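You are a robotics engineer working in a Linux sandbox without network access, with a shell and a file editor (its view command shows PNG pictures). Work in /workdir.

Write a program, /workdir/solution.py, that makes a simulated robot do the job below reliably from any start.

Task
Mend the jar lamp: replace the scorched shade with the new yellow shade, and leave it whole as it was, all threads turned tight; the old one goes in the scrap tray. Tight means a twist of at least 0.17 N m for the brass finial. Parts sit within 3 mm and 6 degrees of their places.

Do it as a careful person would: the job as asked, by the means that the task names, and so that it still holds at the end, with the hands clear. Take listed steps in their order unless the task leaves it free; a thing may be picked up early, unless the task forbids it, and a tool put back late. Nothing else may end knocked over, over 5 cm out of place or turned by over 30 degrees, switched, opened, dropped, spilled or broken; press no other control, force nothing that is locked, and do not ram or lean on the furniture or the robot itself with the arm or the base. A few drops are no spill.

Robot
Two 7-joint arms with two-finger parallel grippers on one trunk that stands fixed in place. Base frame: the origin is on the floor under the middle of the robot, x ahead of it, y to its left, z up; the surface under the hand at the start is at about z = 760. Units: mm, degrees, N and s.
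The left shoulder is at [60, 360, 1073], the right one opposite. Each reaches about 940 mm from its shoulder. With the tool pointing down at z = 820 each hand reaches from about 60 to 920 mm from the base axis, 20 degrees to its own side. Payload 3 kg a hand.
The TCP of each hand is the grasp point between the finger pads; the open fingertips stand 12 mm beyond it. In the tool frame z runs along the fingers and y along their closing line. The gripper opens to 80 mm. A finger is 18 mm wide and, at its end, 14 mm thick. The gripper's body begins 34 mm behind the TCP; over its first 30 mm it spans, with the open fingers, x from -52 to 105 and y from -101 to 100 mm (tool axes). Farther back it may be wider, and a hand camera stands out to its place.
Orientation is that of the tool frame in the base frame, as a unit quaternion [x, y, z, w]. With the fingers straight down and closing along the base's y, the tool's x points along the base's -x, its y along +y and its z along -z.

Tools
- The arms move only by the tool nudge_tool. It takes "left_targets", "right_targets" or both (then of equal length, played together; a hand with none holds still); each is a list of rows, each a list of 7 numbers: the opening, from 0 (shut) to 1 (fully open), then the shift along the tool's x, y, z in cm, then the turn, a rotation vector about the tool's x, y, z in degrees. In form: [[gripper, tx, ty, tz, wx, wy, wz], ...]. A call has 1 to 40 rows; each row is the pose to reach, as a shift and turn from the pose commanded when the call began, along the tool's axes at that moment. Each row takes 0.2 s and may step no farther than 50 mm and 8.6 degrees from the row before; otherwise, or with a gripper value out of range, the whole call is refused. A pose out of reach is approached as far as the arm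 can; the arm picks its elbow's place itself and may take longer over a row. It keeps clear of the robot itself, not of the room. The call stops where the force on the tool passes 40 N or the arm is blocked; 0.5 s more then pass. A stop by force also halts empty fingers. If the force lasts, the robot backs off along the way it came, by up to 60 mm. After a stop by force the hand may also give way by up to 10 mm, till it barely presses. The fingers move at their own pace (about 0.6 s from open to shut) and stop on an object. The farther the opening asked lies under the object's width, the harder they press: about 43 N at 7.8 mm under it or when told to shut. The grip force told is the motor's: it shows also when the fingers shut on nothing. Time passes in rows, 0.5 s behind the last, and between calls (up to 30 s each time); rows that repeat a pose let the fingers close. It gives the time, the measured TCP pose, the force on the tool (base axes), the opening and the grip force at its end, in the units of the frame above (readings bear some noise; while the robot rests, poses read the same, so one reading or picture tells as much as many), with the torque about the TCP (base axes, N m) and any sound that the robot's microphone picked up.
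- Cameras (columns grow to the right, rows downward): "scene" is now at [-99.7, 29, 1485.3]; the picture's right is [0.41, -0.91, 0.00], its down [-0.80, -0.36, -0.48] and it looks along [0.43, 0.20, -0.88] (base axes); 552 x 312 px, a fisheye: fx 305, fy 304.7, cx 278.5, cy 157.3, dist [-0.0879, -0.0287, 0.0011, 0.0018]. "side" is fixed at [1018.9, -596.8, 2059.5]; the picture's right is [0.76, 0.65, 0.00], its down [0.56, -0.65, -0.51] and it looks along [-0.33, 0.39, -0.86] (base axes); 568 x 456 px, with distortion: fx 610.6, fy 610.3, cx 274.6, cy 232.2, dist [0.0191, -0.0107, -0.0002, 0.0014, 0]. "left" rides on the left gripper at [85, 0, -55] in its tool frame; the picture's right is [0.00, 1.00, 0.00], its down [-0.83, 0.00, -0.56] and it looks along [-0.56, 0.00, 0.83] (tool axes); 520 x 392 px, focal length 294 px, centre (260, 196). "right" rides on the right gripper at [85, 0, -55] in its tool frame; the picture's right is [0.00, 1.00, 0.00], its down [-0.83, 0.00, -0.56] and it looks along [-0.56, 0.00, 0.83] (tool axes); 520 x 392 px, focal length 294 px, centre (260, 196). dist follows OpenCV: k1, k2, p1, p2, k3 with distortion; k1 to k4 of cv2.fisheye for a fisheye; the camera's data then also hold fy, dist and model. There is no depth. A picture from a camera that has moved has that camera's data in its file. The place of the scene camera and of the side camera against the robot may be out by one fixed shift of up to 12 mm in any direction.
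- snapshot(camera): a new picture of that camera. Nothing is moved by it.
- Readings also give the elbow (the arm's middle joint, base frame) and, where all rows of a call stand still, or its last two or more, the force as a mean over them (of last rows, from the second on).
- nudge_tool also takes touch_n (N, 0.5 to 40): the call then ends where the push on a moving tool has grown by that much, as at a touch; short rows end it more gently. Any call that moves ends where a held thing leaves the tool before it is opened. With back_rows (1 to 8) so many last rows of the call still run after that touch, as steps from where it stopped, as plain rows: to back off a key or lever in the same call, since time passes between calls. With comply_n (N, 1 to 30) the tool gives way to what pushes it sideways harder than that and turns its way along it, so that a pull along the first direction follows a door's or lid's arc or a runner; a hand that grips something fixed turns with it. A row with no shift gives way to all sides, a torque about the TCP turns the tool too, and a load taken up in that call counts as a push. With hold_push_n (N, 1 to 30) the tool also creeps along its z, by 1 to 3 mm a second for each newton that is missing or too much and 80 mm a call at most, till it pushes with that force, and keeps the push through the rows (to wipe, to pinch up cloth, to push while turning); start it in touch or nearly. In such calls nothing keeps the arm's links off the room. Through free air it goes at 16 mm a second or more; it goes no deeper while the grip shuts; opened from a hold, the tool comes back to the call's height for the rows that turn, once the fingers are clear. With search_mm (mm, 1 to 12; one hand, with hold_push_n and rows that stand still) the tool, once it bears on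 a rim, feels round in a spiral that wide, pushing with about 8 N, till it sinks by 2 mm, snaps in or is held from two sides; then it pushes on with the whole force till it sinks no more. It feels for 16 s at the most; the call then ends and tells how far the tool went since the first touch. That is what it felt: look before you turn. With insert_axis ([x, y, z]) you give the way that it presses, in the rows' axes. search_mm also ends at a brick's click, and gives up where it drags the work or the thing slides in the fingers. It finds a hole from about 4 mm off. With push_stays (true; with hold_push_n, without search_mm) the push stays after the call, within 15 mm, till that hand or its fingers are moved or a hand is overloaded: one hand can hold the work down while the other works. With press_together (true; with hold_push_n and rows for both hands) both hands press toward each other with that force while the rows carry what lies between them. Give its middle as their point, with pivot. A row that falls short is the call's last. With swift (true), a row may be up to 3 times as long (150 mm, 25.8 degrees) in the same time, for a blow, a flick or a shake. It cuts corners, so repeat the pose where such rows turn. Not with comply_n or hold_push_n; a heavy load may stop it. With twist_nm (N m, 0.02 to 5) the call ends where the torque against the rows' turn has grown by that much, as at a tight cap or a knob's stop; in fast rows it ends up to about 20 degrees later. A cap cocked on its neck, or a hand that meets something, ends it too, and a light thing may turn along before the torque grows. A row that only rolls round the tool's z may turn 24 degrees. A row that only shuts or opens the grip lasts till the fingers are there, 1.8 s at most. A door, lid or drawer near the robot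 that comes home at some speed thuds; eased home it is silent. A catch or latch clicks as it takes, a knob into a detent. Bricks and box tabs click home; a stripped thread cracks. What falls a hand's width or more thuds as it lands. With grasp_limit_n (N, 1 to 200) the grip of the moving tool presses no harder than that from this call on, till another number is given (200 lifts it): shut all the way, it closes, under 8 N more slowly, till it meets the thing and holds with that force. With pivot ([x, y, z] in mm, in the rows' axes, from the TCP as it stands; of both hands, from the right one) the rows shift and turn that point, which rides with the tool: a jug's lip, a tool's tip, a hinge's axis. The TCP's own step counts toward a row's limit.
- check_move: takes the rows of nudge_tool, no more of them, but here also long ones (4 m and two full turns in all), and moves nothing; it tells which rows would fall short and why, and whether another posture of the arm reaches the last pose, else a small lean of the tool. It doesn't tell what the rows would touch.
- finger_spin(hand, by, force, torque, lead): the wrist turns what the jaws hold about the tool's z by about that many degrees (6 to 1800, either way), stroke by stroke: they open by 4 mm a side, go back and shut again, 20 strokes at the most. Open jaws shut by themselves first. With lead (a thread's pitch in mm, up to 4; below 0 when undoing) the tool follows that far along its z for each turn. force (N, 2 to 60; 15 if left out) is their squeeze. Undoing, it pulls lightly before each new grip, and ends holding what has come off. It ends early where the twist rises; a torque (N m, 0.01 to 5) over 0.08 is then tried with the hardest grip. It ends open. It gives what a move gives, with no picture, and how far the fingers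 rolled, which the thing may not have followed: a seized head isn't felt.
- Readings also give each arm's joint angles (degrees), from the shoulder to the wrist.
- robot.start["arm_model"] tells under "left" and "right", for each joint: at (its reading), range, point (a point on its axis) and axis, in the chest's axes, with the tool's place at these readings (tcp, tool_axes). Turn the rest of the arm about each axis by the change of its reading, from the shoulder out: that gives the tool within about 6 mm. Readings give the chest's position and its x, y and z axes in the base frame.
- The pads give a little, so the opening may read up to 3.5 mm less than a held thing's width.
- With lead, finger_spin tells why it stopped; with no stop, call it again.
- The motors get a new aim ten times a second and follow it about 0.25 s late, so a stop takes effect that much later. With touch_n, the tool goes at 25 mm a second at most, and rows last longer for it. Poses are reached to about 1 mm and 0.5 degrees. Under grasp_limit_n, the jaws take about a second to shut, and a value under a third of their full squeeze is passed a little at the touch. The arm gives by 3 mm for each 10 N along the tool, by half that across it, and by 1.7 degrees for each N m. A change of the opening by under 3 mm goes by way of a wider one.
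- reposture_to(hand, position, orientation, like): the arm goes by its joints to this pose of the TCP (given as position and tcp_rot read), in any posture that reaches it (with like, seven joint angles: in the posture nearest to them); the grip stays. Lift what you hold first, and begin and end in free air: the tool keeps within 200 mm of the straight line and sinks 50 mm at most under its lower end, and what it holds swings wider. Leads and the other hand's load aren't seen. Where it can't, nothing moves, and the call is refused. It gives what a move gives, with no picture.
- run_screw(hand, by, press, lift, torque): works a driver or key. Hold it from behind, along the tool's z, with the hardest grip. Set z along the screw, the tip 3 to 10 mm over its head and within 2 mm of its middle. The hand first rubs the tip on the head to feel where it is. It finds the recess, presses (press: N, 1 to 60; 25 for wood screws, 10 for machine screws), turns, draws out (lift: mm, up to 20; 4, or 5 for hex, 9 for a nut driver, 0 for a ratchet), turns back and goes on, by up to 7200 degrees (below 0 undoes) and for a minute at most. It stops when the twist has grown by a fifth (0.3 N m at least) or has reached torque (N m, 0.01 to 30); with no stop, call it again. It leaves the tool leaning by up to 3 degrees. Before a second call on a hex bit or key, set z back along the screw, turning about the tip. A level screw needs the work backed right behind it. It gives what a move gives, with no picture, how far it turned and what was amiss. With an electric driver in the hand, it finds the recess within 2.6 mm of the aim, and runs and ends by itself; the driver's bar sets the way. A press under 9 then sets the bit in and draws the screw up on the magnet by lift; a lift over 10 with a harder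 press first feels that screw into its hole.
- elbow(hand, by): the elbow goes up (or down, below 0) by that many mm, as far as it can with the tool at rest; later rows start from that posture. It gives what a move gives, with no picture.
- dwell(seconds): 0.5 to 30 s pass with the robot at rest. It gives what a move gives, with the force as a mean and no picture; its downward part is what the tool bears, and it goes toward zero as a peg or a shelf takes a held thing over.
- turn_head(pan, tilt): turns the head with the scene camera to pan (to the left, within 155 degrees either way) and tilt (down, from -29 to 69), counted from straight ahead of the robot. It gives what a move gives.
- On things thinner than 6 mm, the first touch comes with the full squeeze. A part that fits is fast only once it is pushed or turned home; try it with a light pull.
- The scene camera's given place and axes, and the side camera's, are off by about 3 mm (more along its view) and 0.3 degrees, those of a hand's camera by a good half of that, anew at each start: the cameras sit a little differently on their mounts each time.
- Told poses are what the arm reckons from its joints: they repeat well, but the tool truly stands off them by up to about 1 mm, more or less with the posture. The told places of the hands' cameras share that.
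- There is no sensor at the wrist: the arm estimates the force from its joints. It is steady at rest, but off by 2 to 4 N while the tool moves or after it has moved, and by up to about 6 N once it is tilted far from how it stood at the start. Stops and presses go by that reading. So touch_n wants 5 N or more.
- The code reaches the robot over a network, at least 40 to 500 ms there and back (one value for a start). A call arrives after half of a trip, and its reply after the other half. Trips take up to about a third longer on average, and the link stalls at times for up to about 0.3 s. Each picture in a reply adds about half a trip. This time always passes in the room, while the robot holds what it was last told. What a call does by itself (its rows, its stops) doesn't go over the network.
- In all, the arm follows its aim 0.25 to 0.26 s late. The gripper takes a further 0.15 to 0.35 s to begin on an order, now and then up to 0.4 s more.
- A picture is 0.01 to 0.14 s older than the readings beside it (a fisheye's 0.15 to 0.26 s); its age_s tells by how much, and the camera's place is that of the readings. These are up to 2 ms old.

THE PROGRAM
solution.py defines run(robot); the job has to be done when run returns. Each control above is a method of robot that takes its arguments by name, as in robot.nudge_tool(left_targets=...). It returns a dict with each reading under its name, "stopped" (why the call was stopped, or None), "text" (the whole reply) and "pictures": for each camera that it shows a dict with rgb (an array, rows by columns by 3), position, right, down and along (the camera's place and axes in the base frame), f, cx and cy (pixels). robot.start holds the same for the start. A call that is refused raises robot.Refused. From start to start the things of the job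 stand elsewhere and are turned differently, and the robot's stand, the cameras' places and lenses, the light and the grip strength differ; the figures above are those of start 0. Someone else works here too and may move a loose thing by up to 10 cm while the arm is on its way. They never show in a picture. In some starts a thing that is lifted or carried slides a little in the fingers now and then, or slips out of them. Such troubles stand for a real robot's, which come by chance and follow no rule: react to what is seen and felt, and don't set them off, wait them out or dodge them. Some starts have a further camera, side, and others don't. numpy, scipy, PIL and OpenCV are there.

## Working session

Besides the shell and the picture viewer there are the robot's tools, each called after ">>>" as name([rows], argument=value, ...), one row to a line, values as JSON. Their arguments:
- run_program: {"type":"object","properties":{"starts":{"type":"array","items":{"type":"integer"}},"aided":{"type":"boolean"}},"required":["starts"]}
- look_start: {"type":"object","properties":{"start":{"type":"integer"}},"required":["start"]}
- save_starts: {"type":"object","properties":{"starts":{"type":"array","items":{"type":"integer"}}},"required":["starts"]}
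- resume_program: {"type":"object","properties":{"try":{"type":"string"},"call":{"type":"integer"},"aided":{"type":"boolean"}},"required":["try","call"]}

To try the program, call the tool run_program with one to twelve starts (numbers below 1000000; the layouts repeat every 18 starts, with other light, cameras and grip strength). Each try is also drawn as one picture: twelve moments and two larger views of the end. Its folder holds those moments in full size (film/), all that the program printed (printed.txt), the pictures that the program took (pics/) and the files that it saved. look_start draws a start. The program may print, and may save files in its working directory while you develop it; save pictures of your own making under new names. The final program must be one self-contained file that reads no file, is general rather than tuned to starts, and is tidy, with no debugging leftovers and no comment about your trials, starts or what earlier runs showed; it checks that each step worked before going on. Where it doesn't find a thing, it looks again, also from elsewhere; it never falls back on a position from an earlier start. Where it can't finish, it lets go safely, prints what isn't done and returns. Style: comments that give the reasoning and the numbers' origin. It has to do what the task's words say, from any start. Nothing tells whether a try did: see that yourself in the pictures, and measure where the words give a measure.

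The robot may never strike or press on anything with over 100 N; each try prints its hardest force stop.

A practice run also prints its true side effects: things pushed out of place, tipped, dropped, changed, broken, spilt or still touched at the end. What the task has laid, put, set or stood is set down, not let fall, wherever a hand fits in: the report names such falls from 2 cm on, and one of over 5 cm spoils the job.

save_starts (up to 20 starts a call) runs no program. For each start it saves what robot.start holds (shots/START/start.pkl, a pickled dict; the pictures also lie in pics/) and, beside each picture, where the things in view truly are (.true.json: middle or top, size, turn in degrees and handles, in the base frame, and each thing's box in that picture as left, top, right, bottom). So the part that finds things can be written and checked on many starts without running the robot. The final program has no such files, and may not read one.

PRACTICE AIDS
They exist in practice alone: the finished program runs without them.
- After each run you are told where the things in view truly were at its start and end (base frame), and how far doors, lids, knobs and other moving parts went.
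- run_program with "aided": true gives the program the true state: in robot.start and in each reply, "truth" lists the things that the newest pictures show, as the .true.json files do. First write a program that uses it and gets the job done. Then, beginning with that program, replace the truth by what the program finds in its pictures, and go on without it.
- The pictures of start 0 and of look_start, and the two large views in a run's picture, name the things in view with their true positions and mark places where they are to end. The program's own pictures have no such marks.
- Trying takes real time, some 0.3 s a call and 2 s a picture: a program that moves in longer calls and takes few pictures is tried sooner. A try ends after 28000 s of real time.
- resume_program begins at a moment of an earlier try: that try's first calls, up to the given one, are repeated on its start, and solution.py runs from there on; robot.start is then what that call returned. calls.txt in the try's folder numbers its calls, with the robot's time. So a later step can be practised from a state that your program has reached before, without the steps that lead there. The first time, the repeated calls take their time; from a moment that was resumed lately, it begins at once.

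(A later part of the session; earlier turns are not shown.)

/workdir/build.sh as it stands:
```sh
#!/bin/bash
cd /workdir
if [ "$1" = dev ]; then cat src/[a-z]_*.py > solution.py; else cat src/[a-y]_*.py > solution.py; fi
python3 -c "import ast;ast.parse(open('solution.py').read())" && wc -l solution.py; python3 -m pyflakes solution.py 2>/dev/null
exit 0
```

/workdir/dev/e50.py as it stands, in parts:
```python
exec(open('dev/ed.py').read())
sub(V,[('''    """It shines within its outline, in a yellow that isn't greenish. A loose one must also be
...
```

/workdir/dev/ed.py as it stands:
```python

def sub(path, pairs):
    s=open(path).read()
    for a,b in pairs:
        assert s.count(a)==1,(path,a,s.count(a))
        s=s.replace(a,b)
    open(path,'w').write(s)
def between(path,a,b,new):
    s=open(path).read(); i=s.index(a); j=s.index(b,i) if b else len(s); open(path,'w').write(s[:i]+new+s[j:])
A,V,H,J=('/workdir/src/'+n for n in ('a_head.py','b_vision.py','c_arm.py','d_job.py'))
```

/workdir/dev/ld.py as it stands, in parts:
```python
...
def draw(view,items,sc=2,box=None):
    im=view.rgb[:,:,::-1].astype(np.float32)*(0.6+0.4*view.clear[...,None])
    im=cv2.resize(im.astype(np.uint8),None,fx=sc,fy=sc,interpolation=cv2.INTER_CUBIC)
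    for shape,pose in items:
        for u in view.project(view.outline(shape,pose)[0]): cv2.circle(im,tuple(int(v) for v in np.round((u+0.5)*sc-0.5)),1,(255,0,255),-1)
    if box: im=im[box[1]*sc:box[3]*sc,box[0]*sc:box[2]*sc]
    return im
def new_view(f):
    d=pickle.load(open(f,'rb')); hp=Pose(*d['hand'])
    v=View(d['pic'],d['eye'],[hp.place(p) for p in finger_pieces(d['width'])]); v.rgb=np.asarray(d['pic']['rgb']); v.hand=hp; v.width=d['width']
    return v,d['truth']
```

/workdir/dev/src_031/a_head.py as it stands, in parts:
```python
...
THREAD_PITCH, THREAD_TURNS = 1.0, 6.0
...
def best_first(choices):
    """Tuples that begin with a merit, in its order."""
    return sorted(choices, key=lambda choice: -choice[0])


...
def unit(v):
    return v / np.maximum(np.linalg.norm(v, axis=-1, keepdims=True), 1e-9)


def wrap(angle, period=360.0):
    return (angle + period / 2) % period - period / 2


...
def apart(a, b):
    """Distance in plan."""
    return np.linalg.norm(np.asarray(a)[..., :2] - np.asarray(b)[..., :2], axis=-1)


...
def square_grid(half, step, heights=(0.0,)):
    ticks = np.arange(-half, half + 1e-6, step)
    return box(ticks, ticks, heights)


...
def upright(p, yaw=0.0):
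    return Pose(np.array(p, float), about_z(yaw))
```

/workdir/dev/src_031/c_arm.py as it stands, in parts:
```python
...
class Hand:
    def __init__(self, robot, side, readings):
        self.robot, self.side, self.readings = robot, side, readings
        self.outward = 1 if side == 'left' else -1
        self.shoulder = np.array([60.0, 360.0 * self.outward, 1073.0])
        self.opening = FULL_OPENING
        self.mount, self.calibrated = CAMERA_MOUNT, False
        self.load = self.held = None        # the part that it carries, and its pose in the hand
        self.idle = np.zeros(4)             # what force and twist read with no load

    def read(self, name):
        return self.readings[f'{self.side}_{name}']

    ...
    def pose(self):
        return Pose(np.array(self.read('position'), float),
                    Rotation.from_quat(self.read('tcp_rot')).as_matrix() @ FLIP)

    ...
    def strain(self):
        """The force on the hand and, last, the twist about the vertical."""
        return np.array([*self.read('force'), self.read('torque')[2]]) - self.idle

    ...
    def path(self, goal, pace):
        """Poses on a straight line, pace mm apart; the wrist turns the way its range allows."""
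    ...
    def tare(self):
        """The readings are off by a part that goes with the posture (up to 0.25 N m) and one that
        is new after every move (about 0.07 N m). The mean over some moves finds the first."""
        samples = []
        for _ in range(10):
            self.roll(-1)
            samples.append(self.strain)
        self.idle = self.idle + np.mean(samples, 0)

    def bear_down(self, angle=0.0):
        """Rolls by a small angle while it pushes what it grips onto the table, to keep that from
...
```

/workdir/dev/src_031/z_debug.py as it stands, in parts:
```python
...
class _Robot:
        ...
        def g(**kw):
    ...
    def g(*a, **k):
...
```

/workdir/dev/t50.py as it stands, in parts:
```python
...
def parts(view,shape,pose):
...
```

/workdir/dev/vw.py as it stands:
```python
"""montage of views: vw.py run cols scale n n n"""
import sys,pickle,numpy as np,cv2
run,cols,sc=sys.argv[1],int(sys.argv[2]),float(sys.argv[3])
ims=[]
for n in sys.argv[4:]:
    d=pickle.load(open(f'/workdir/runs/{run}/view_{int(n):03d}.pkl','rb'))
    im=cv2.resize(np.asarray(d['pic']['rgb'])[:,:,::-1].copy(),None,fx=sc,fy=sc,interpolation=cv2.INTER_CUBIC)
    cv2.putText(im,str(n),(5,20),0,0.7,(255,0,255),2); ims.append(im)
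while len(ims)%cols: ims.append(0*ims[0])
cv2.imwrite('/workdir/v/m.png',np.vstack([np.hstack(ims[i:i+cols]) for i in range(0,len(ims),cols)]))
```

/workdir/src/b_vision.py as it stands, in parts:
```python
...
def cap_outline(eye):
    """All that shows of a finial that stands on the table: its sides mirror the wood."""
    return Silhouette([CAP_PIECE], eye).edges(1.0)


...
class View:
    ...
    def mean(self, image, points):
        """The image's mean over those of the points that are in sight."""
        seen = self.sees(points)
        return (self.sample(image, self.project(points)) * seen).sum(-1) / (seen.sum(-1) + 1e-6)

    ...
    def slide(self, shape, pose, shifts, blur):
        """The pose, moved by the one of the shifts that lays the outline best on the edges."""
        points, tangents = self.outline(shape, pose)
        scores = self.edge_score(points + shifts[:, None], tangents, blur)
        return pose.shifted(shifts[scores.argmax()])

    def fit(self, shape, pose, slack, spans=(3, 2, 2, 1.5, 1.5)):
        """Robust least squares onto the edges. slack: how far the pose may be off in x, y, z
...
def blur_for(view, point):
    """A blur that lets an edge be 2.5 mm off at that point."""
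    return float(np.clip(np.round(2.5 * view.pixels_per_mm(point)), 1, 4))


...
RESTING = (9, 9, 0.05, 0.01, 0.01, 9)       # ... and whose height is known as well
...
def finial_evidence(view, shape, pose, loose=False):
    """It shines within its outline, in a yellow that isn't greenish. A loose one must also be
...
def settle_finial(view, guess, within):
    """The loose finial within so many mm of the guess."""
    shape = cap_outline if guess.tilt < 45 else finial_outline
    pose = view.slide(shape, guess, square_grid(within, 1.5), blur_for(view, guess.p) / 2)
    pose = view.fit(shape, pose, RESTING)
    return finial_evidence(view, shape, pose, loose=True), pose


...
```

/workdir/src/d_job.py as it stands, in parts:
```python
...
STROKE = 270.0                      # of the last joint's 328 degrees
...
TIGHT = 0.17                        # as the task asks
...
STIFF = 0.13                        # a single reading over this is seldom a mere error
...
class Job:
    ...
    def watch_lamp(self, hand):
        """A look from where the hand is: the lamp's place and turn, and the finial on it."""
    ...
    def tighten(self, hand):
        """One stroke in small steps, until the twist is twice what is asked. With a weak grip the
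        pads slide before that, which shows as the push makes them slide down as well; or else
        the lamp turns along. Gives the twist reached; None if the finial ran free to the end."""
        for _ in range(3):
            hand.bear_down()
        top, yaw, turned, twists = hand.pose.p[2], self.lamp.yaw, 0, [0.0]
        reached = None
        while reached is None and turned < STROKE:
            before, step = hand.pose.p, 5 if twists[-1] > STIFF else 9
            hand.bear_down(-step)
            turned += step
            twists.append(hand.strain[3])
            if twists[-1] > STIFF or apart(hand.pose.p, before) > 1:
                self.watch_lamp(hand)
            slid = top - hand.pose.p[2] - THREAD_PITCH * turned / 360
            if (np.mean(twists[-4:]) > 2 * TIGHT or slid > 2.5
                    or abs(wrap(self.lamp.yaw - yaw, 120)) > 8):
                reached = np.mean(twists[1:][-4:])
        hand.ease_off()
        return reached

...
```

```bash
cd /workdir && cat > dev/t54.py <<'EOF'
import re,glob,os,sys,numpy as np
for d in sorted(glob.glob('/workdir/runs/0*')):
    if int(os.path.basename(d)[:3])<int(sys.argv[1]) or not os.path.exists(d+'/log.txt'): continue
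    L=open(d+'/log.txt').read().split('\n')
    on=False; mode=None; out=[]; cur=[]
    for l in L:
        if '>> screw_down' in l: on=True
        if not on: continue
        if '>> tare' in l: mode='tare'; cur=[]
        elif ' idle ' in l: out.append(('tare',cur)); mode=None
        elif '>> tighten' in l: mode='t'; cur=[]
        elif ' reached ' in l: out.append(('T',cur[3:],l.split()[-1][:4])); mode=None
        elif mode and ' rows ' in l and (mode=='tare' or 'push_stays' in l):
            cur.append(float(re.search(r'Tz (\S+)',l)[1]))
    s=os.path.basename(d)[:12]+' '
    for o in out:
        c=np.array(o[1])
        if o[0]=='tare': s+=f' tare {c.mean():.2f}±{c.std():.2f};'
        elif o[2]=='None': s+=f' free[{len(c)}] {c[:8].mean():.2f}..{c[-8:].mean():.2f}±{c.std():.2f};'
        else: s+=f' END[{len(c)}] '+(f'pre {c[:-6].mean():.2f} ' if len(c)>8 else '')+' '.join(f'{x:.2f}' for x in c[-7:])+f' => {o[2]};'
    if out: print(s)
EOF
python3 dev/t54.py 28
```

```text
028_start306  tare -0.03±0.08; free[31] -0.04..-0.00±0.09; free[32] 0.02..-0.02±0.09; END[5] 0.25 0.25 0.29 0.27 0.24 => 0.29;
028_start307  tare 0.12±0.06; free[30] 0.15..0.12±0.06; END[8] 0.18 0.54 0.42 0.40 0.45 0.40 0.49 => 0.31;
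028_start308  tare -0.00±0.04; free[31] 0.06..0.03±0.04; free[31] 0.02..0.04±0.04; END[7] 0.32 0.38 0.36 0.29 0.26 0.35 0.39 => 0.32;
028_start309  tare 0.28±0.03; free[30] 0.20..0.23±0.08; free[30] 0.23..0.17±0.10; free[31] 0.19..0.16±0.09; END[19] pre 0.24 0.44 0.60 0.59 0.54 0.47 0.63 0.73 => 0.31;
028_start310  tare 0.08±0.08; free[31] 0.06..0.07±0.11; free[32] 0.12..0.10±0.09; END[8] 0.25 0.37 0.45 0.41 0.33 0.21 0.50 => 0.27;
028_start311  tare -0.04±0.05; free[30] -0.02..-0.05±0.06; free[31] -0.01..-0.04±0.06; END[9] pre 0.19 0.17 0.37 0.14 0.34 0.32 0.38 0.29 => 0.36;
028_start312  tare 0.03±0.10; free[33] 0.05..0.05±0.09; free[34] 0.08..0.09±0.09; free[32] 0.05..0.08±0.07; free[33] 0.05..0.11±0.09; END[7] 0.32 0.35 0.24 0.39 0.17 0.51 0.68 => 0.41;
028_start314  tare 0.03±0.03; free[32] 0.12..0.05±0.06; free[31] 0.07..0.07±0.06; END[9] pre 0.23 0.24 0.31 0.35 0.39 0.30 0.27 0.45 => 0.32;
028_start315  tare 0.07±0.05; free[32] 0.14..0.04±0.09; free[33] 0.10..0.09±0.11; free[35] 0.18..0.20±0.08; END[4] 0.38 0.60 0.50 0.37 => 0.39;
028_start317  tare 0.13±0.05; free[31] 0.13..0.11±0.08; free[32] -0.04..0.23±0.12; END[12] pre 0.19 0.32 0.46 0.43 0.45 0.46 0.24 0.30 => 0.22; tare 0.07±0.03; END[4] 0.34 0.18 0.37 0.24 => 0.21; tare 0.01±0.04; END[4] 0.51 0.21 0.31 0.44 => 0.35;
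029_start306  tare -0.07±0.06; free[34] 0.01..0.02±0.08; free[33] -0.04..-0.02±0.07; END[6] 0.11 0.04 0.22 0.04 0.24 0.25 => 0.25;
029_start307  tare 0.08±0.05; free[33] 0.16..0.12±0.08; END[8] 0.34 0.17 0.35 0.49 0.13 0.39 0.35 => 0.26;
029_start308  tare 0.07±0.03; free[30] 0.07..0.04±0.04; free[30] 0.06..0.09±0.05; END[8] 0.23 0.21 0.27 0.39 0.41 0.28 0.22 => 0.26;
029_start309  tare 0.10±0.04; free[40] 0.21..0.23±0.08; free[39] 0.24..0.21±0.08; END[38] pre 0.23 0.36 0.19 0.31 0.53 0.45 0.35 0.62 => 0.38;
029_start311  tare -0.02±0.06; free[30] -0.10..-0.02±0.07; free[30] -0.03..-0.04±0.07; END[9] pre 0.19 0.32 0.15 0.33 0.18 0.21 0.36 0.13 => 0.24; tare -0.03±0.04; END[6] 0.30 0.23 0.19 0.19 0.30 0.47 => 0.31;
029_start312  tare 0.05±0.08; free[31] 0.13..0.10±0.08; free[32] 0.10..0.08±0.08; free[31] 0.08..0.03±0.09; END[16] pre 0.07 0.25 0.36 0.36 0.31 0.39 0.42 0.44 => 0.33;
029_start313  tare -0.09±0.03; free[31] -0.01..-0.05±0.07; free[34] -0.04..0.00±0.08; END[5] 0.04 0.21 0.39 0.31 0.26 => 0.37;
029_start314  tare 0.07±0.06; free[30] 0.04..0.06±0.06; free[30] 0.10..0.11±0.06; END[8] 0.20 0.25 0.28 0.38 0.48 0.35 0.26 => 0.29;
029_start316  tare -0.16±0.07; free[33] -0.06..-0.17±0.11; free[30] -0.18..-0.20±0.07; free[33] -0.21..-0.12±0.11; END[5] 0.09 -0.08 -0.06 -0.06 0.10 => 0.13; tare -0.19±0.06; END[3] 0.16 0.33 -0.04 => 0.34;
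030_start306  tare -0.00±0.06; free[32] 0.03..-0.02±0.10; END[8] 0.23 0.19 0.07 0.27 0.11 0.27 0.39 => 0.26;
030_start308  tare -0.02±0.06; free[32] 0.05..0.08±0.05; free[31] 0.04..0.04±0.05; free[34] 0.05..0.10±0.06; END[4] 0.21 0.30 0.39 0.42 => 0.35;
030_start309  tare 0.24±0.04; free[31] 0.21..0.20±0.08; free[30] 0.23..0.21±0.07; free[30] 0.21..0.22±0.08; END[27] pre 0.23 0.50 0.50 0.48 0.71 0.55 0.40 0.67 => 0.34;
030_start311  tare -0.03±0.05; free[30] -0.05..-0.07±0.06; free[31] -0.01..-0.05±0.06; END[10] pre 0.18 0.12 0.33 0.26 0.26 0.20 0.24 0.26 => 0.27;
030_start312  tare -0.06±0.08; free[36] 0.05..0.02±0.08; free[41] 0.09..0.15±0.09; END[28] pre 0.11 0.24 0.14 0.17 0.21 0.35 0.38 0.37 => 0.38;
030_start315  tare 0.05±0.08; free[35] 0.15..0.14±0.09; free[38] 0.15..0.19±0.08; free[33] 0.14..0.13±0.08; END[4] 0.36 0.48 0.63 0.69 => 0.48;
030_start317  tare 0.22±0.05; free[30] 0.07..0.04±0.09; END[25] pre 0.10 0.13 0.31 0.38 0.55 0.55 0.46 0.47 => 0.29;
031_start307  tare 0.09±0.05; free[33] 0.13..0.16±0.08; END[7] 0.14 0.25 0.44 0.27 0.44 0.42 0.27 => 0.26;
031_start308  tare 0.00±0.03; free[31] 0.05..0.05±0.04; free[32] 0.05..0.10±0.06; END[6] 0.16 0.22 0.42 0.28 0.28 0.41 => 0.34;
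031_start309  tare 0.14±0.07; free[33] 0.21..0.21±0.08; free[36] 0.23..0.16±0.09; free[38] 0.20..0.35±0.10; END[4] 0.60 0.54 0.53 0.44 => 0.38;
031_start311  tare -0.05±0.06; free[31] 0.01..-0.06±0.07; free[33] 0.00..-0.06±0.07; free[32] -0.01..0.04±0.08; END[6] 0.10 0.18 0.11 0.27 0.42 0.40 => 0.35;
031_start315  tare 0.07±0.04; free[35] 0.15..0.19±0.09; free[35] 0.15..0.10±0.09; free[33] 0.12..0.17±0.08; END[6] 0.15 0.34 0.37 0.42 0.44 0.52 => 0.36;
031_start317  tare 0.12±0.06; free[31] 0.15..0.12±0.08; free[30] 0.07..0.13±0.08; END[14] pre 0.21 0.36 0.36 0.40 0.36 0.32 0.49 0.37 => 0.26;
031_start318  tare -0.02±0.05; free[37] 0.15..0.03±0.09; free[34] 0.06..0.03±0.09; END[6] 0.11 0.21 0.24 0.35 0.37 0.40 => 0.36;
031_start319  tare -0.18±0.07; free[32] -0.10..-0.16±0.08; free[34] -0.11..-0.12±0.08; END[4] -0.03 0.34 0.27 0.27 => 0.39;
031_start320  tare 0.03±0.07; free[38] 0.13..0.20±0.09; END[23] pre 0.11 0.33 0.35 0.26 0.23 0.44 0.41 0.55 => 0.38;
031_start323  tare -0.04±0.04; free[32] -0.02..-0.01±0.07; END[6] 0.30 0.26 0.18 0.39 0.29 0.34 => 0.34;
032_start400  tare -0.19±0.05; free[32] -0.10..-0.19±0.08; free[33] -0.10..-0.09±0.08; END[5] -0.09 0.36 0.25 0.00 0.01 => 0.34;
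032_start401  tare 0.21±0.04; free[30] 0.09..-0.02±0.10; free[30] 0.02..0.07±0.09; END[7] 0.02 0.01 0.25 0.33 0.15 0.50 0.39 => 0.13; tare 0.02±0.05; END[5] 0.30 0.23 0.33 0.24 0.20 => 0.22; tare 0.00±0.04; END[4] 0.34 0.31 0.19 0.37 => 0.29;
032_start402  tare -0.03±0.04; free[39] 0.12..0.11±0.07; free[40] 0.07..0.11±0.07; END[4] 0.40 0.52 0.30 0.47 => 0.45;
032_start403  tare 0.08±0.07; free[31] 0.09..0.08±0.07; END[11] pre 0.15 0.35 0.34 0.29 0.50 0.36 0.38 0.49 => 0.34;
032_start404  tare -0.07±0.02; free[32] -0.00..-0.01±0.05; free[30] -0.02..-0.01±0.05; END[5] 0.02 0.22 0.29 0.38 0.21 => 0.34;
032_start405  tare -0.13±0.02; free[47] 0.11..-0.04±0.07; free[43] 0.08..0.09±0.08; END[3] 0.29 0.33 0.43 => 0.47;
032_start406  tare 0.03±0.05; free[35] 0.09..0.09±0.07; free[33] 0.08..0.10±0.07; END[5] 0.24 0.41 0.35 0.45 0.52 => 0.40;
032_start407  tare 0.07±0.04; free[31] 0.09..0.03±0.08; free[31] 0.10..0.08±0.06; free[31] 0.10..0.12±0.06; END[4] 0.27 0.47 0.49 0.56 => 0.37;
032_start408  tare -0.02±0.03; free[31] 0.03..0.06±0.04; END[6] 0.11 0.09 0.31 0.40 0.34 0.30 => 0.35;
032_start409  tare -0.02±0.02; free[31] 0.00..-0.07±0.06; free[30] -0.02..0.04±0.05; END[8] 0.26 0.28 0.28 0.24 0.04 0.39 0.22 => 0.24; tare 0.00±0.02; END[5] 0.31 0.28 0.19 0.28 0.34 => 0.27;
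032_start410  tare -0.04±0.07; free[31] -0.04..-0.01±0.08; END[10] pre 0.15 0.31 0.35 0.12 0.36 0.24 0.27 0.34 => 0.34;
032_start411  tare 0.11±0.05; free[30] 0.09..0.04±0.09; END[20] pre 0.06 0.03 0.09 0.13 0.41 0.49 0.52 0.48 => 0.36;
```

```bash
cd /workdir && python3 dev/vw.py 032_start407 2 1.7 42 43 46 47
```

```text
(no output)
```

View /workdir/v/m.png

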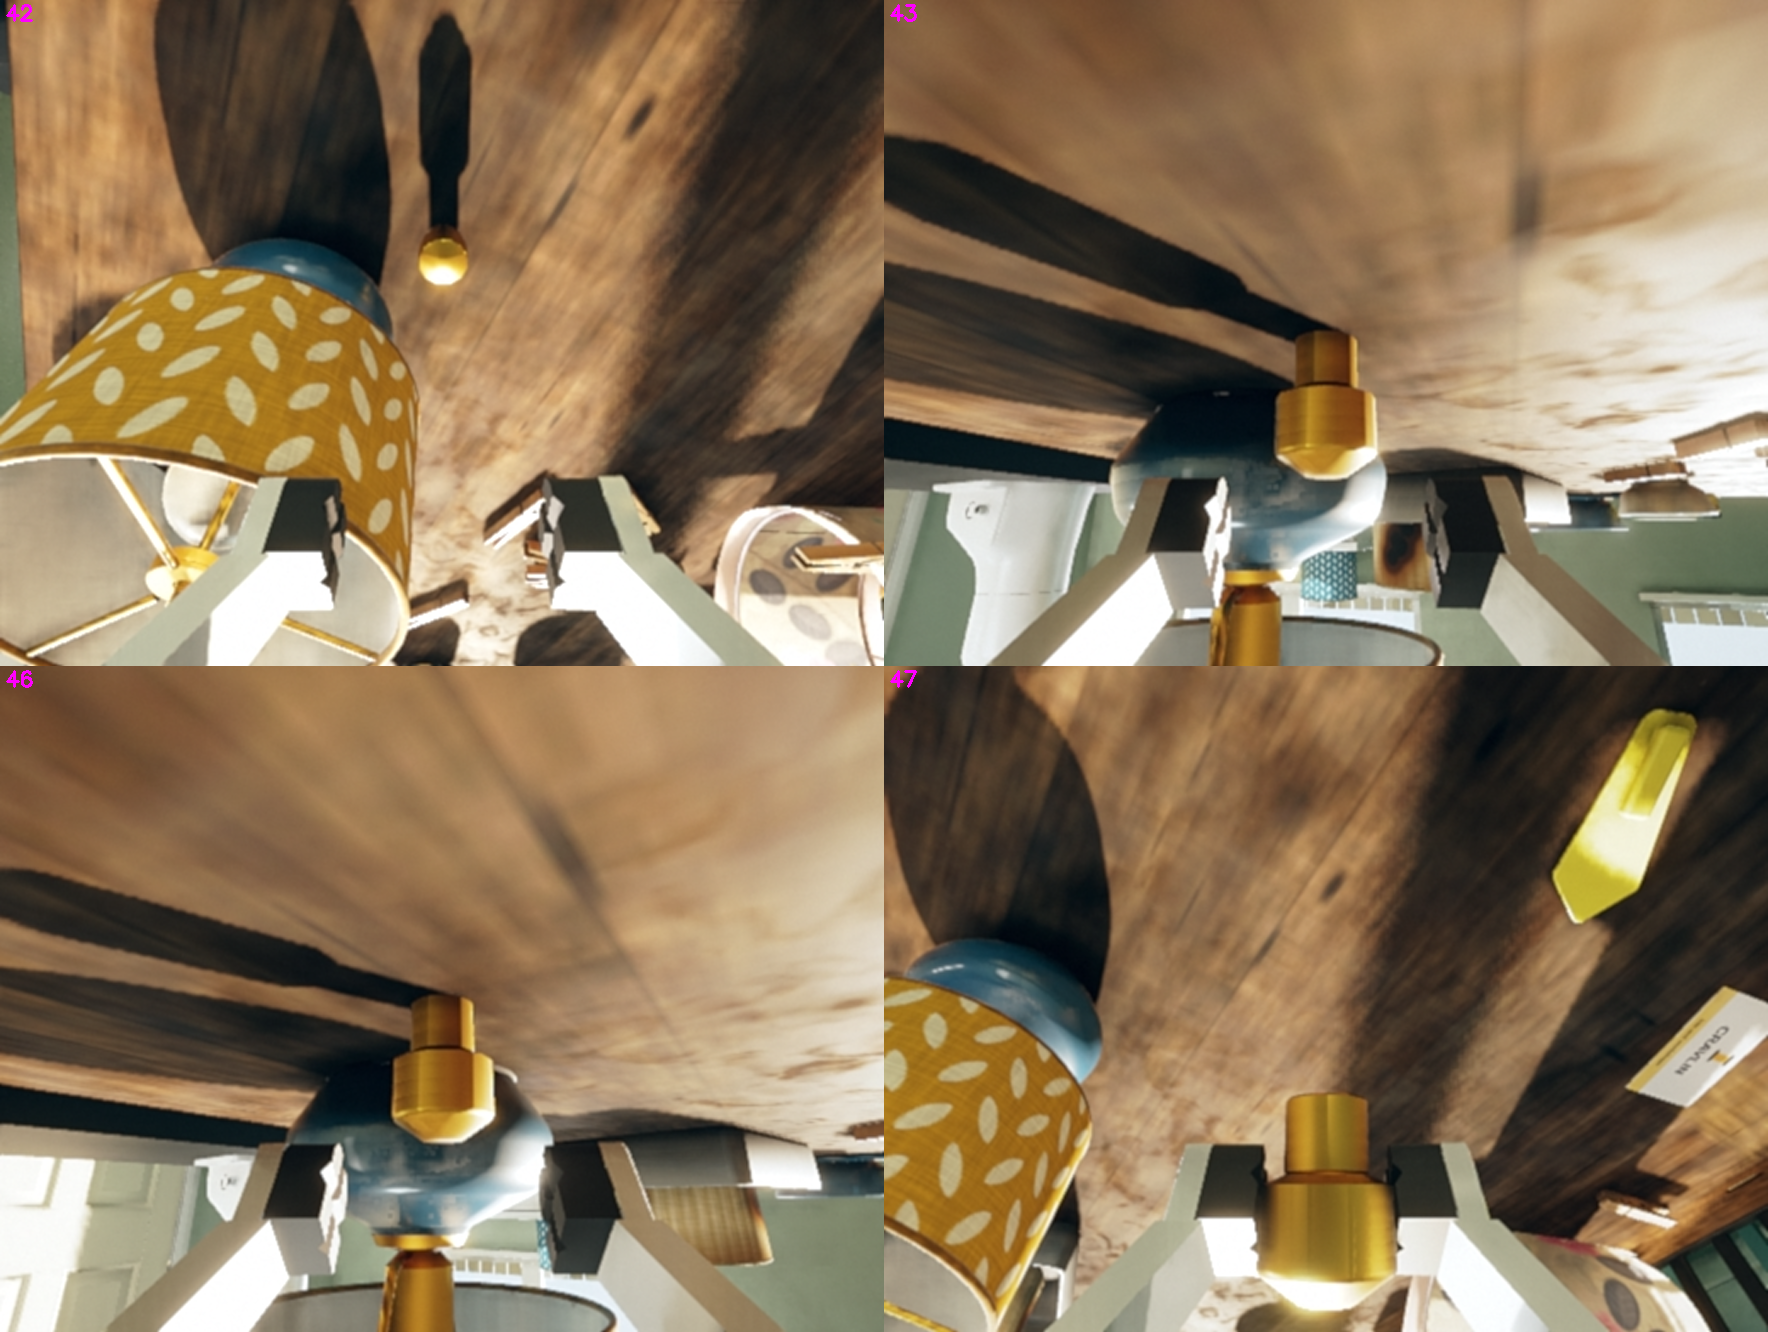

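```bash
cd /workdir && cat > dev/e51.py <<'EOF'
exec(open('dev/ed.py').read())
sub(V,[('''    """All that shows of a finial that stands on the table: its sides mirror the wood."""''',
'''    """All that shows from above of a finial on the table, as its sides mirror the wood."""'''),
('''    shape = cap_outline if guess.tilt < 45 else finial_outline
''','''    from_above = unit(view.eye - guess.p)[2] > 0.6
    shape = cap_outline if guess.tilt < 45 and from_above else finial_outline
''')])
sub(H,[('''        self.idle = np.zeros(4)             # what force and twist read with no load
''','''        self.idle = np.zeros(4)             # what force and twist read with no load
        self.twists = []                    # the readings in tightening, since that was measured
'''),
('''        self.idle = self.idle + np.mean(samples, 0)
''','''        self.idle, self.twists = self.idle + np.mean(samples, 0), []
''')])
sub(J,[('''        top, yaw, turned, twists = hand.pose.p[2], self.lamp.yaw, 0, [0.0]
        reached = None
        while reached is None and turned < STROKE:
            before, step = hand.pose.p, 5 if twists[-1] > STIFF else 9
            hand.bear_down(-step)
            turned += step
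            twists.append(hand.strain[3])
            if twists[-1] > STIFF or apart(hand.pose.p, before) > 1:
                self.watch_lamp(hand)
            slid = top - hand.pose.p[2] - THREAD_PITCH * turned / 360
            if (np.mean(twists[-4:]) > 2 * TIGHT or slid > 2.5
                    or abs(wrap(self.lamp.yaw - yaw, 120)) > 8):
                reached = np.mean(twists[1:][-4:])
''','''        top, yaw, twists = hand.pose.p[2], self.lamp.yaw, hand.twists
        turned, stiff, reached = 0, False, None
        while reached is None and turned < STROKE:
            before, step = hand.pose.p, 5 if stiff else 9
            hand.bear_down(-step)
            turned += step
            twists.append(hand.strain[3])
            # Of a dozen readings or more, most are from the free thread. They may show an error
            # that the tare has missed; each test allows for it where that is the safe side.
            error = np.median(twists) if len(twists) >= 12 else 0.0
            stiff = twists[-1] - min(error, 0) > STIFF
            twist = np.mean(twists[-4:]) - max(error, 0)
            if stiff or apart(hand.pose.p, before) > 1:
                self.watch_lamp(hand)
            slid = top - hand.pose.p[2] - THREAD_PITCH * turned / 360
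            if (twist > 2 * TIGHT and len(twists) > 2 or slid > 2.5
                    or abs(wrap(self.lamp.yaw - yaw, 120)) > 8):
                reached = twist
''')])
EOF
python3 dev/e51.py && awk 'length>100' src/[a-y]_*.py; cat > dev/t55.py <<'EOF'
exec(open('/workdir/dev/ld.py').read())
import re
for d in sorted(glob.glob('/workdir/runs/0*')):
    if int(os.path.basename(d)[:3])<25 or not os.path.exists(d+'/log.txt'): continue
    L=open(d+'/log.txt').read()
    for n,e,x,y,tl in re.findall(r'view (\d+)\n(?:.*TRUTH.*\n)*.*settle_finial (\S+) \((\S+),(\S+),\S+\) yaw \S+ tilt (\S+)',L):
        if float(tl)>45: continue
        v,t=new_view(f'{d}/view_{int(n):03d}.pkl'); g=upright([float(x),float(y),760])
        el=unit(v.eye-g.p)[2]
        if el<0.75:
            out=[]
            for sh in (cap_outline,finial_outline):
                p=v.fit(sh,v.slide(sh,g,square_grid(7.5,1.5),blur_for(v,g.p)/2),RESTING); out+=[round(finial_evidence(v,sh,p,True),2),p.p[:2].round(1)]
            print(d[14:],n,round(el,2),e,*out,t.get('brass finial',{}).get('centre'))
EOF
python3 dev/t55.py
```

```text
029_start306 19 0.41 0.57 0.49 [592.9 161.6] 0.68 [597.7 160.2] [600.0, 160.0, 777.0]
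029_start307 20 0.39 0.53 0.45 [ 726.5 -264.4] 0.73 [ 729.3 -266.5] [729.0, -266.0, 777.0]
029_start308 19 0.38 0.37 0.29 [757.6 136.5] 0.61 [754.2 137.6] [755.0, 140.0, 777.0]
029_start309 19 0.38 0.56 0.46 [704.1 175.7] 0.68 [704.4 177.4] [704.0, 181.0, 777.0]
029_start311 19 0.4 0.36 0.26 [706.7 162.9] 0.67 [705.9 164.6] [706.0, 164.0, 777.0]
029_start312 19 0.39 -1.50 -1.46 [776.9 101.3] -1.55 [778.9 106.2] [814.0, 88.0, 777.0]
029_start313 19 0.38 0.65 0.56 [ 775.6 -143.5] 0.75 [ 774.9 -148.3] [775.0, -148.0, 777.0]
029_start314 19 0.38 0.61 0.56 [ 804.6 -242.6] 0.34 [ 800.2 -245.3] [799.0, -245.0, 777.0]
029_start316 19 0.41 0.44 0.43 [789.6 183.7] 0.67 [790.2 186.2] [790.0, 190.0, 777.0]
032_start407 43 0.34 0.35 0.34 [670.7 117.7] 0.69 [671.2 121.5] None
032_start407 46 0.35 0.41 0.41 [670.5 116.6] 0.74 [672.1 119.7] None
```

```bash
cd /workdir && cat > dev/t56.py <<'EOF'
exec(open('/workdir/dev/ld.py').read())
from t50 import parts
v,t=new_view('/workdir/runs/029_start314/view_019.pkl'); g=upright([800,-245,760]); sh=finial_outline
p=v.fit(sh,v.slide(sh,g,square_grid(7.5,1.5),blur_for(v,g.p)/2),RESTING); print({k:round(float(x),2) for k,x in parts(v,sh,p).items()})
cv2.imwrite('/workdir/v/m.png',draw(v,[(sh,p)],2))
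EOF
cd dev && python3 t56.py
```

```text
{'score': 0.36, 'shine': 0.79, 'brass': 0.34, 'red': 0.28, 'sees': 1.0, 'obr': 0.01, 'plain': 0.76}
```

View /workdir/v/m.png

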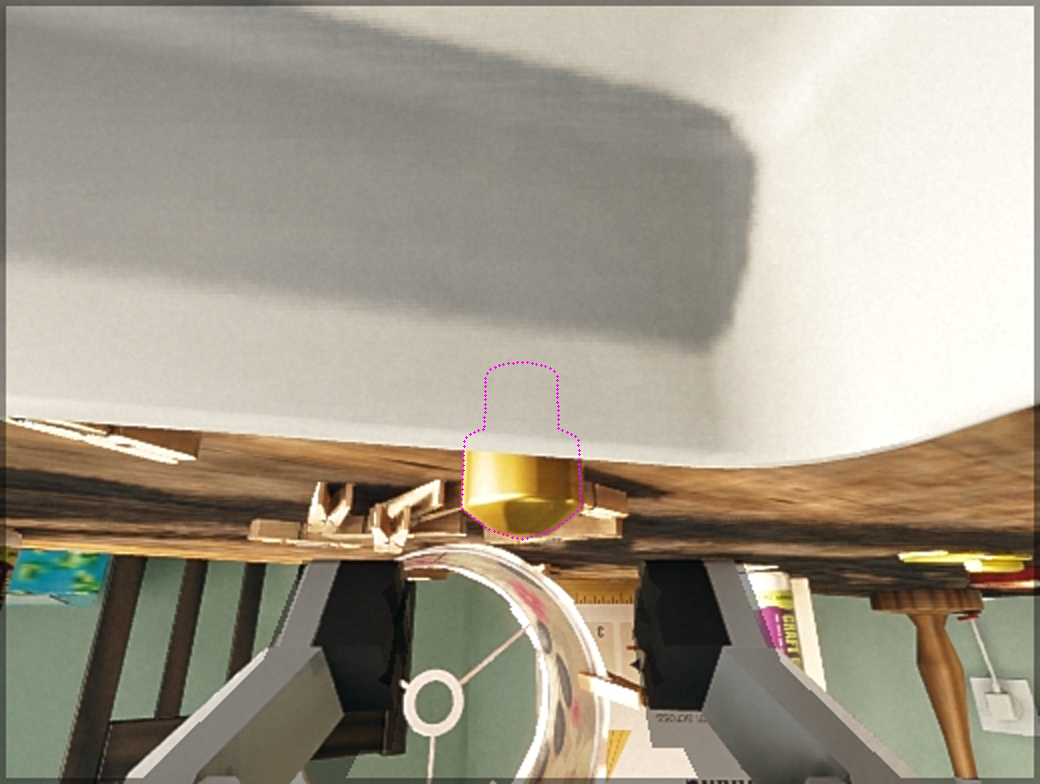

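```bash
cd /workdir && cat > dev/e52.py <<'EOF'
exec(open('dev/ed.py').read())
sub(V,[('''    from_above = unit(view.eye - guess.p)[2] > 0.6
    shape = cap_outline if guess.tilt < 45 and from_above else finial_outline
    pose = view.slide(shape, guess, square_grid(within, 1.5), blur_for(view, guess.p) / 2)
    pose = view.fit(shape, pose, RESTING)
    return finial_evidence(view, shape, pose, loose=True), pose
''','''    shapes, found = [cap_outline if guess.tilt < 45 else finial_outline], []
    if guess.tilt < 45 and unit(view.eye - guess.p)[2] < 0.6:
        shapes.append(finial_outline)       # from low down its sides show, unless they are hidden
    for shape in shapes:
        pose = view.slide(shape, guess, square_grid(within, 1.5), blur_for(view, guess.p) / 2)
        pose = view.fit(shape, pose, RESTING)
        found.append((finial_evidence(view, shape, pose, loose=True), pose))
    return best_first(found)[0]
''')])
EOF
python3 dev/e52.py && awk 'length>100' src/[a-y]_*.py; ./build.sh dev; for s in 401 402; do grep -E ">>|!!|find_finial |settle_finial|spots|held " runs/032_start$s/log.txt | grep -vE "watch_lamp|grip_head|spot_shade" | awk '/!!/{p=1} p' | cut -c1-170 | head -70; echo; done
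```

```text
1878 solution.py
[ 425.7] !! set_finial_on_stud Setback the finial has left the fingers
[ 425.7] !! bring_finial Setback the finial has left the fingers
[ 425.7] !! fasten_finial Setback the finial has left the fingers
[ 425.7] >> recover
[ 425.7] >> put_down
[ 428.9] >> fasten_finial
[ 428.9] >> fit_new_shade
[ 428.9] >> inspect left yellow shade
[ 433.4] >> bring_finial left
[ 433.4] >> fetch_finial left
[ 433.4] >> pick_finial
[ 433.4] >> inspect_finial
[ 433.4] >> look_for_finial 
[ 440.2]     find_finial 0.28 (715.0,40.9,772.3) yaw 62.6 tilt 90.0 | 0.27 (767.7,158.9,793.8) yaw 63.8 tilt 161.0 | 0.26 (727.9,33.3,772.3) yaw -147.2 tilt 90.0 (4.2s)
[ 452.9]     find_finial 0.49 (1001.4,173.1,790.8) yaw -137.2 tilt 143.0 | 0.43 (729.1,-50.2,790.8) yaw 101.8 tilt 143.0 | 0.39 (1026.5,166.9,772.3) yaw -36.0 tilt 90.0 (
[ 464.5]     find_finial 0.67 (700.2,22.1,760.0) yaw 0.4 tilt 0.0 | 0.66 (634.7,-234.2,760.0) yaw 0.6 tilt 0.0 | 0.58 (697.2,25.2,790.8) yaw -166.9 tilt 143.0 (4.2s)
[ 464.5] >> look_for_finial 
[ 479.9]     find_finial 0.70 (698.9,25.6,790.8) yaw 159.0 tilt 143.0 | 0.65 (689.3,22.1,772.3) yaw -7.6 tilt 90.0 | 0.65 (689.6,23.8,772.3) yaw -13.1 tilt 90.0 (4.2s)
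[ 479.9] !! pick_finial Hidden the finial lies where the fingers cannot get at it
[ 479.9] !! fetch_finial Hidden the finial lies where the fingers cannot get at it
[ 479.9] >> rescue_finial
[ 479.9] >> pick_finial
[ 479.9] >> inspect_finial
[ 479.9] >> look_for_finial 
[ 488.0]     find_finial 0.71 (698.9,25.1,790.8) yaw 160.5 tilt 143.0 | 0.70 (689.6,21.9,772.3) yaw -14.6 tilt 90.0 | 0.57 (698.3,22.4,790.8) yaw 172.3 tilt 143.0 (4.2s)
[ 488.0] !! pick_finial Hidden the finial lies where the fingers cannot get at it
[ 488.0] >> set_aside yellow shade
[ 488.0] >> free_spots yellow shade  
[ 488.0]     spots (585,220) (635,190) (630,255) (545,180) (550,265) (675,290) (510,135) (495,-65)
[ 488.0] >> fetch_shade yellow shade 
[ 488.0] >> inspect left yellow shade
[ 500.1] >> pick_shade left yellow shade 
[ 518.5] >> see_held_shade left
[ 519.9]     held (-44.8,0.1,7.5) yaw 120.2 tilt 0.0
[ 519.9] >> stand_shade left 
[ 526.6] >> see_held_shade left
[ 528.0]     held (-44.7,-0.1,7.7) yaw 120.0 tilt 0.1
[ 528.0] >> lower_shade left  
[ 534.3] >> see_held_shade left
[ 535.8]     held (-44.6,-0.0,7.5) yaw 120.0 tilt 0.3
[ 535.8] >> release left 
[ 540.1] >> pick_finial
[ 540.1] >> inspect_finial
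[ 540.1] >> look_for_finial 
[ 547.6]     find_finial 0.68 (698.4,24.5,790.8) yaw 162.8 tilt 143.0 | 0.66 (698.5,25.2,790.8) yaw 159.4 tilt 143.0 | 0.57 (691.0,14.1,772.3) yaw 9.0 tilt 90.0 (4.2s)
[ 563.5]     settle_finial 0.71 (698.4,24.7,790.8) yaw 159.8 tilt 143.0 (0.0s)
[ 572.2] >> put_finial_down left
[ 572.2] >> free_spots finial  
[ 572.2]     spots (640,445) (625,540) (705,325) (710,140) (615,595) (585,410) (695,435) (655,390)
[ 583.1] >> see_held_finial left
[ 584.5]     held (18.8,-0.9,12.8) yaw -21.2 tilt 133.0
[ 594.8] >> release left 
[ 598.0] !! bring_finial Hidden the finial lies where the fingers cannot get at it
[ 598.0] !! fasten_finial Hidden the finial lies where the fingers cannot get at it
[ 598.0] >> recover
[ 598.0] >> put_down
[ 601.6] >> fasten_finial
[ 601.6] >> fit_new_shade
[ 601.6] >> inspect_bare_lamp right
[ 611.1] >> fetch_shade yellow shade  
[ 611.1] >> inspect right yellow shade
[ 617.0] >> search_shade right yellow shade
[ 631.4] >> pick_shade right yellow shade 
[ 651.0] >> see_held_shade right
[ 652.4]     held (-44.3,-0.2,7.6) yaw -0.3 tilt 0.1
[ 652.4] >> seat_shade right 
[ 657.9] >> see_held_shade right
[ 659.4]     held (-44.6,-0.3,7.5) yaw -0.2 tilt 0.2
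[ 663.5] >> see_held_shade right
[ 665.0]     held (-45.0,-0.3,3.9) yaw -0.2 tilt 4.7

[ 306.1] !! pick_shade Setback the yellow shade has left the fingers
[ 306.1] !! fetch_shade Setback the yellow shade has left the fingers
[ 306.1] !! fit_new_shade Setback the yellow shade has left the fingers
[ 306.1] >> recover
[ 306.1] >> put_down
[ 310.3] >> search_shade left yellow shade
[ 314.0] >> fit_new_shade
[ 314.0] >> inspect_bare_lamp left
[ 324.6] >> fetch_shade yellow shade  
[ 324.6] >> inspect left yellow shade
[ 330.8] >> pick_shade left yellow shade 
[ 359.0] >> see_held_shade left
[ 360.2]     held (-44.9,-0.4,7.5) yaw -0.0 tilt 0.4
[ 360.2] >> seat_shade left 
[ 364.6] >> see_held_shade left
[ 365.8]     held (-45.0,-0.1,7.5) yaw 0.2 tilt 0.4
[ 369.4] >> see_held_shade left
[ 370.6]     held (-45.0,-0.5,7.5) yaw -0.0 tilt 0.5
[ 374.7] >> lower_shade left 
[ 376.8] >> see_held_shade left
[ 378.0]     held (-45.1,-0.1,7.7) yaw 0.2 tilt 0.4
[ 378.0] >> release left 
[ 381.6] >> inspect left yellow shade
[ 386.0] >> fasten_finial
[ 386.0] >> fit_new_shade
[ 386.0] >> inspect left yellow shade
[ 388.6] >> bring_finial left
[ 388.6] >> fetch_finial left
[ 388.6] >> pick_finial
[ 388.6] >> inspect_finial
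[ 388.6] >> look_for_finial 
[ 395.3]     find_finial 0.82 (661.0,415.3,760.0) yaw 1.8 tilt 0.0 | 0.64 (655.5,413.9,790.8) yaw 166.0 tilt 143.0 | 0.62 (660.0,412.5,793.8) yaw 169.6 tilt 161.0 (4.4s)
[ 407.9]     settle_finial 0.76 (660.9,415.8,760.0) yaw -1.3 tilt 0.0 (0.0s)
[ 414.0] >> set_finial_on_stud left
[ 421.0] >> see_held_finial left
[ 422.2]     held (0.4,-0.5,-23.9) yaw -2.5 tilt 0.1
[ 430.6] >> screw_down left
[ 524.9] >> tare
[ 537.2] >> tighten left
[ 635.9] >> tighten left
[ 743.8] >> tighten left
[ 761.2] >> release left 
[ 763.6] >> check
[ 763.6] >> inspect left yellow shade
[ 765.8] >> put_down
```

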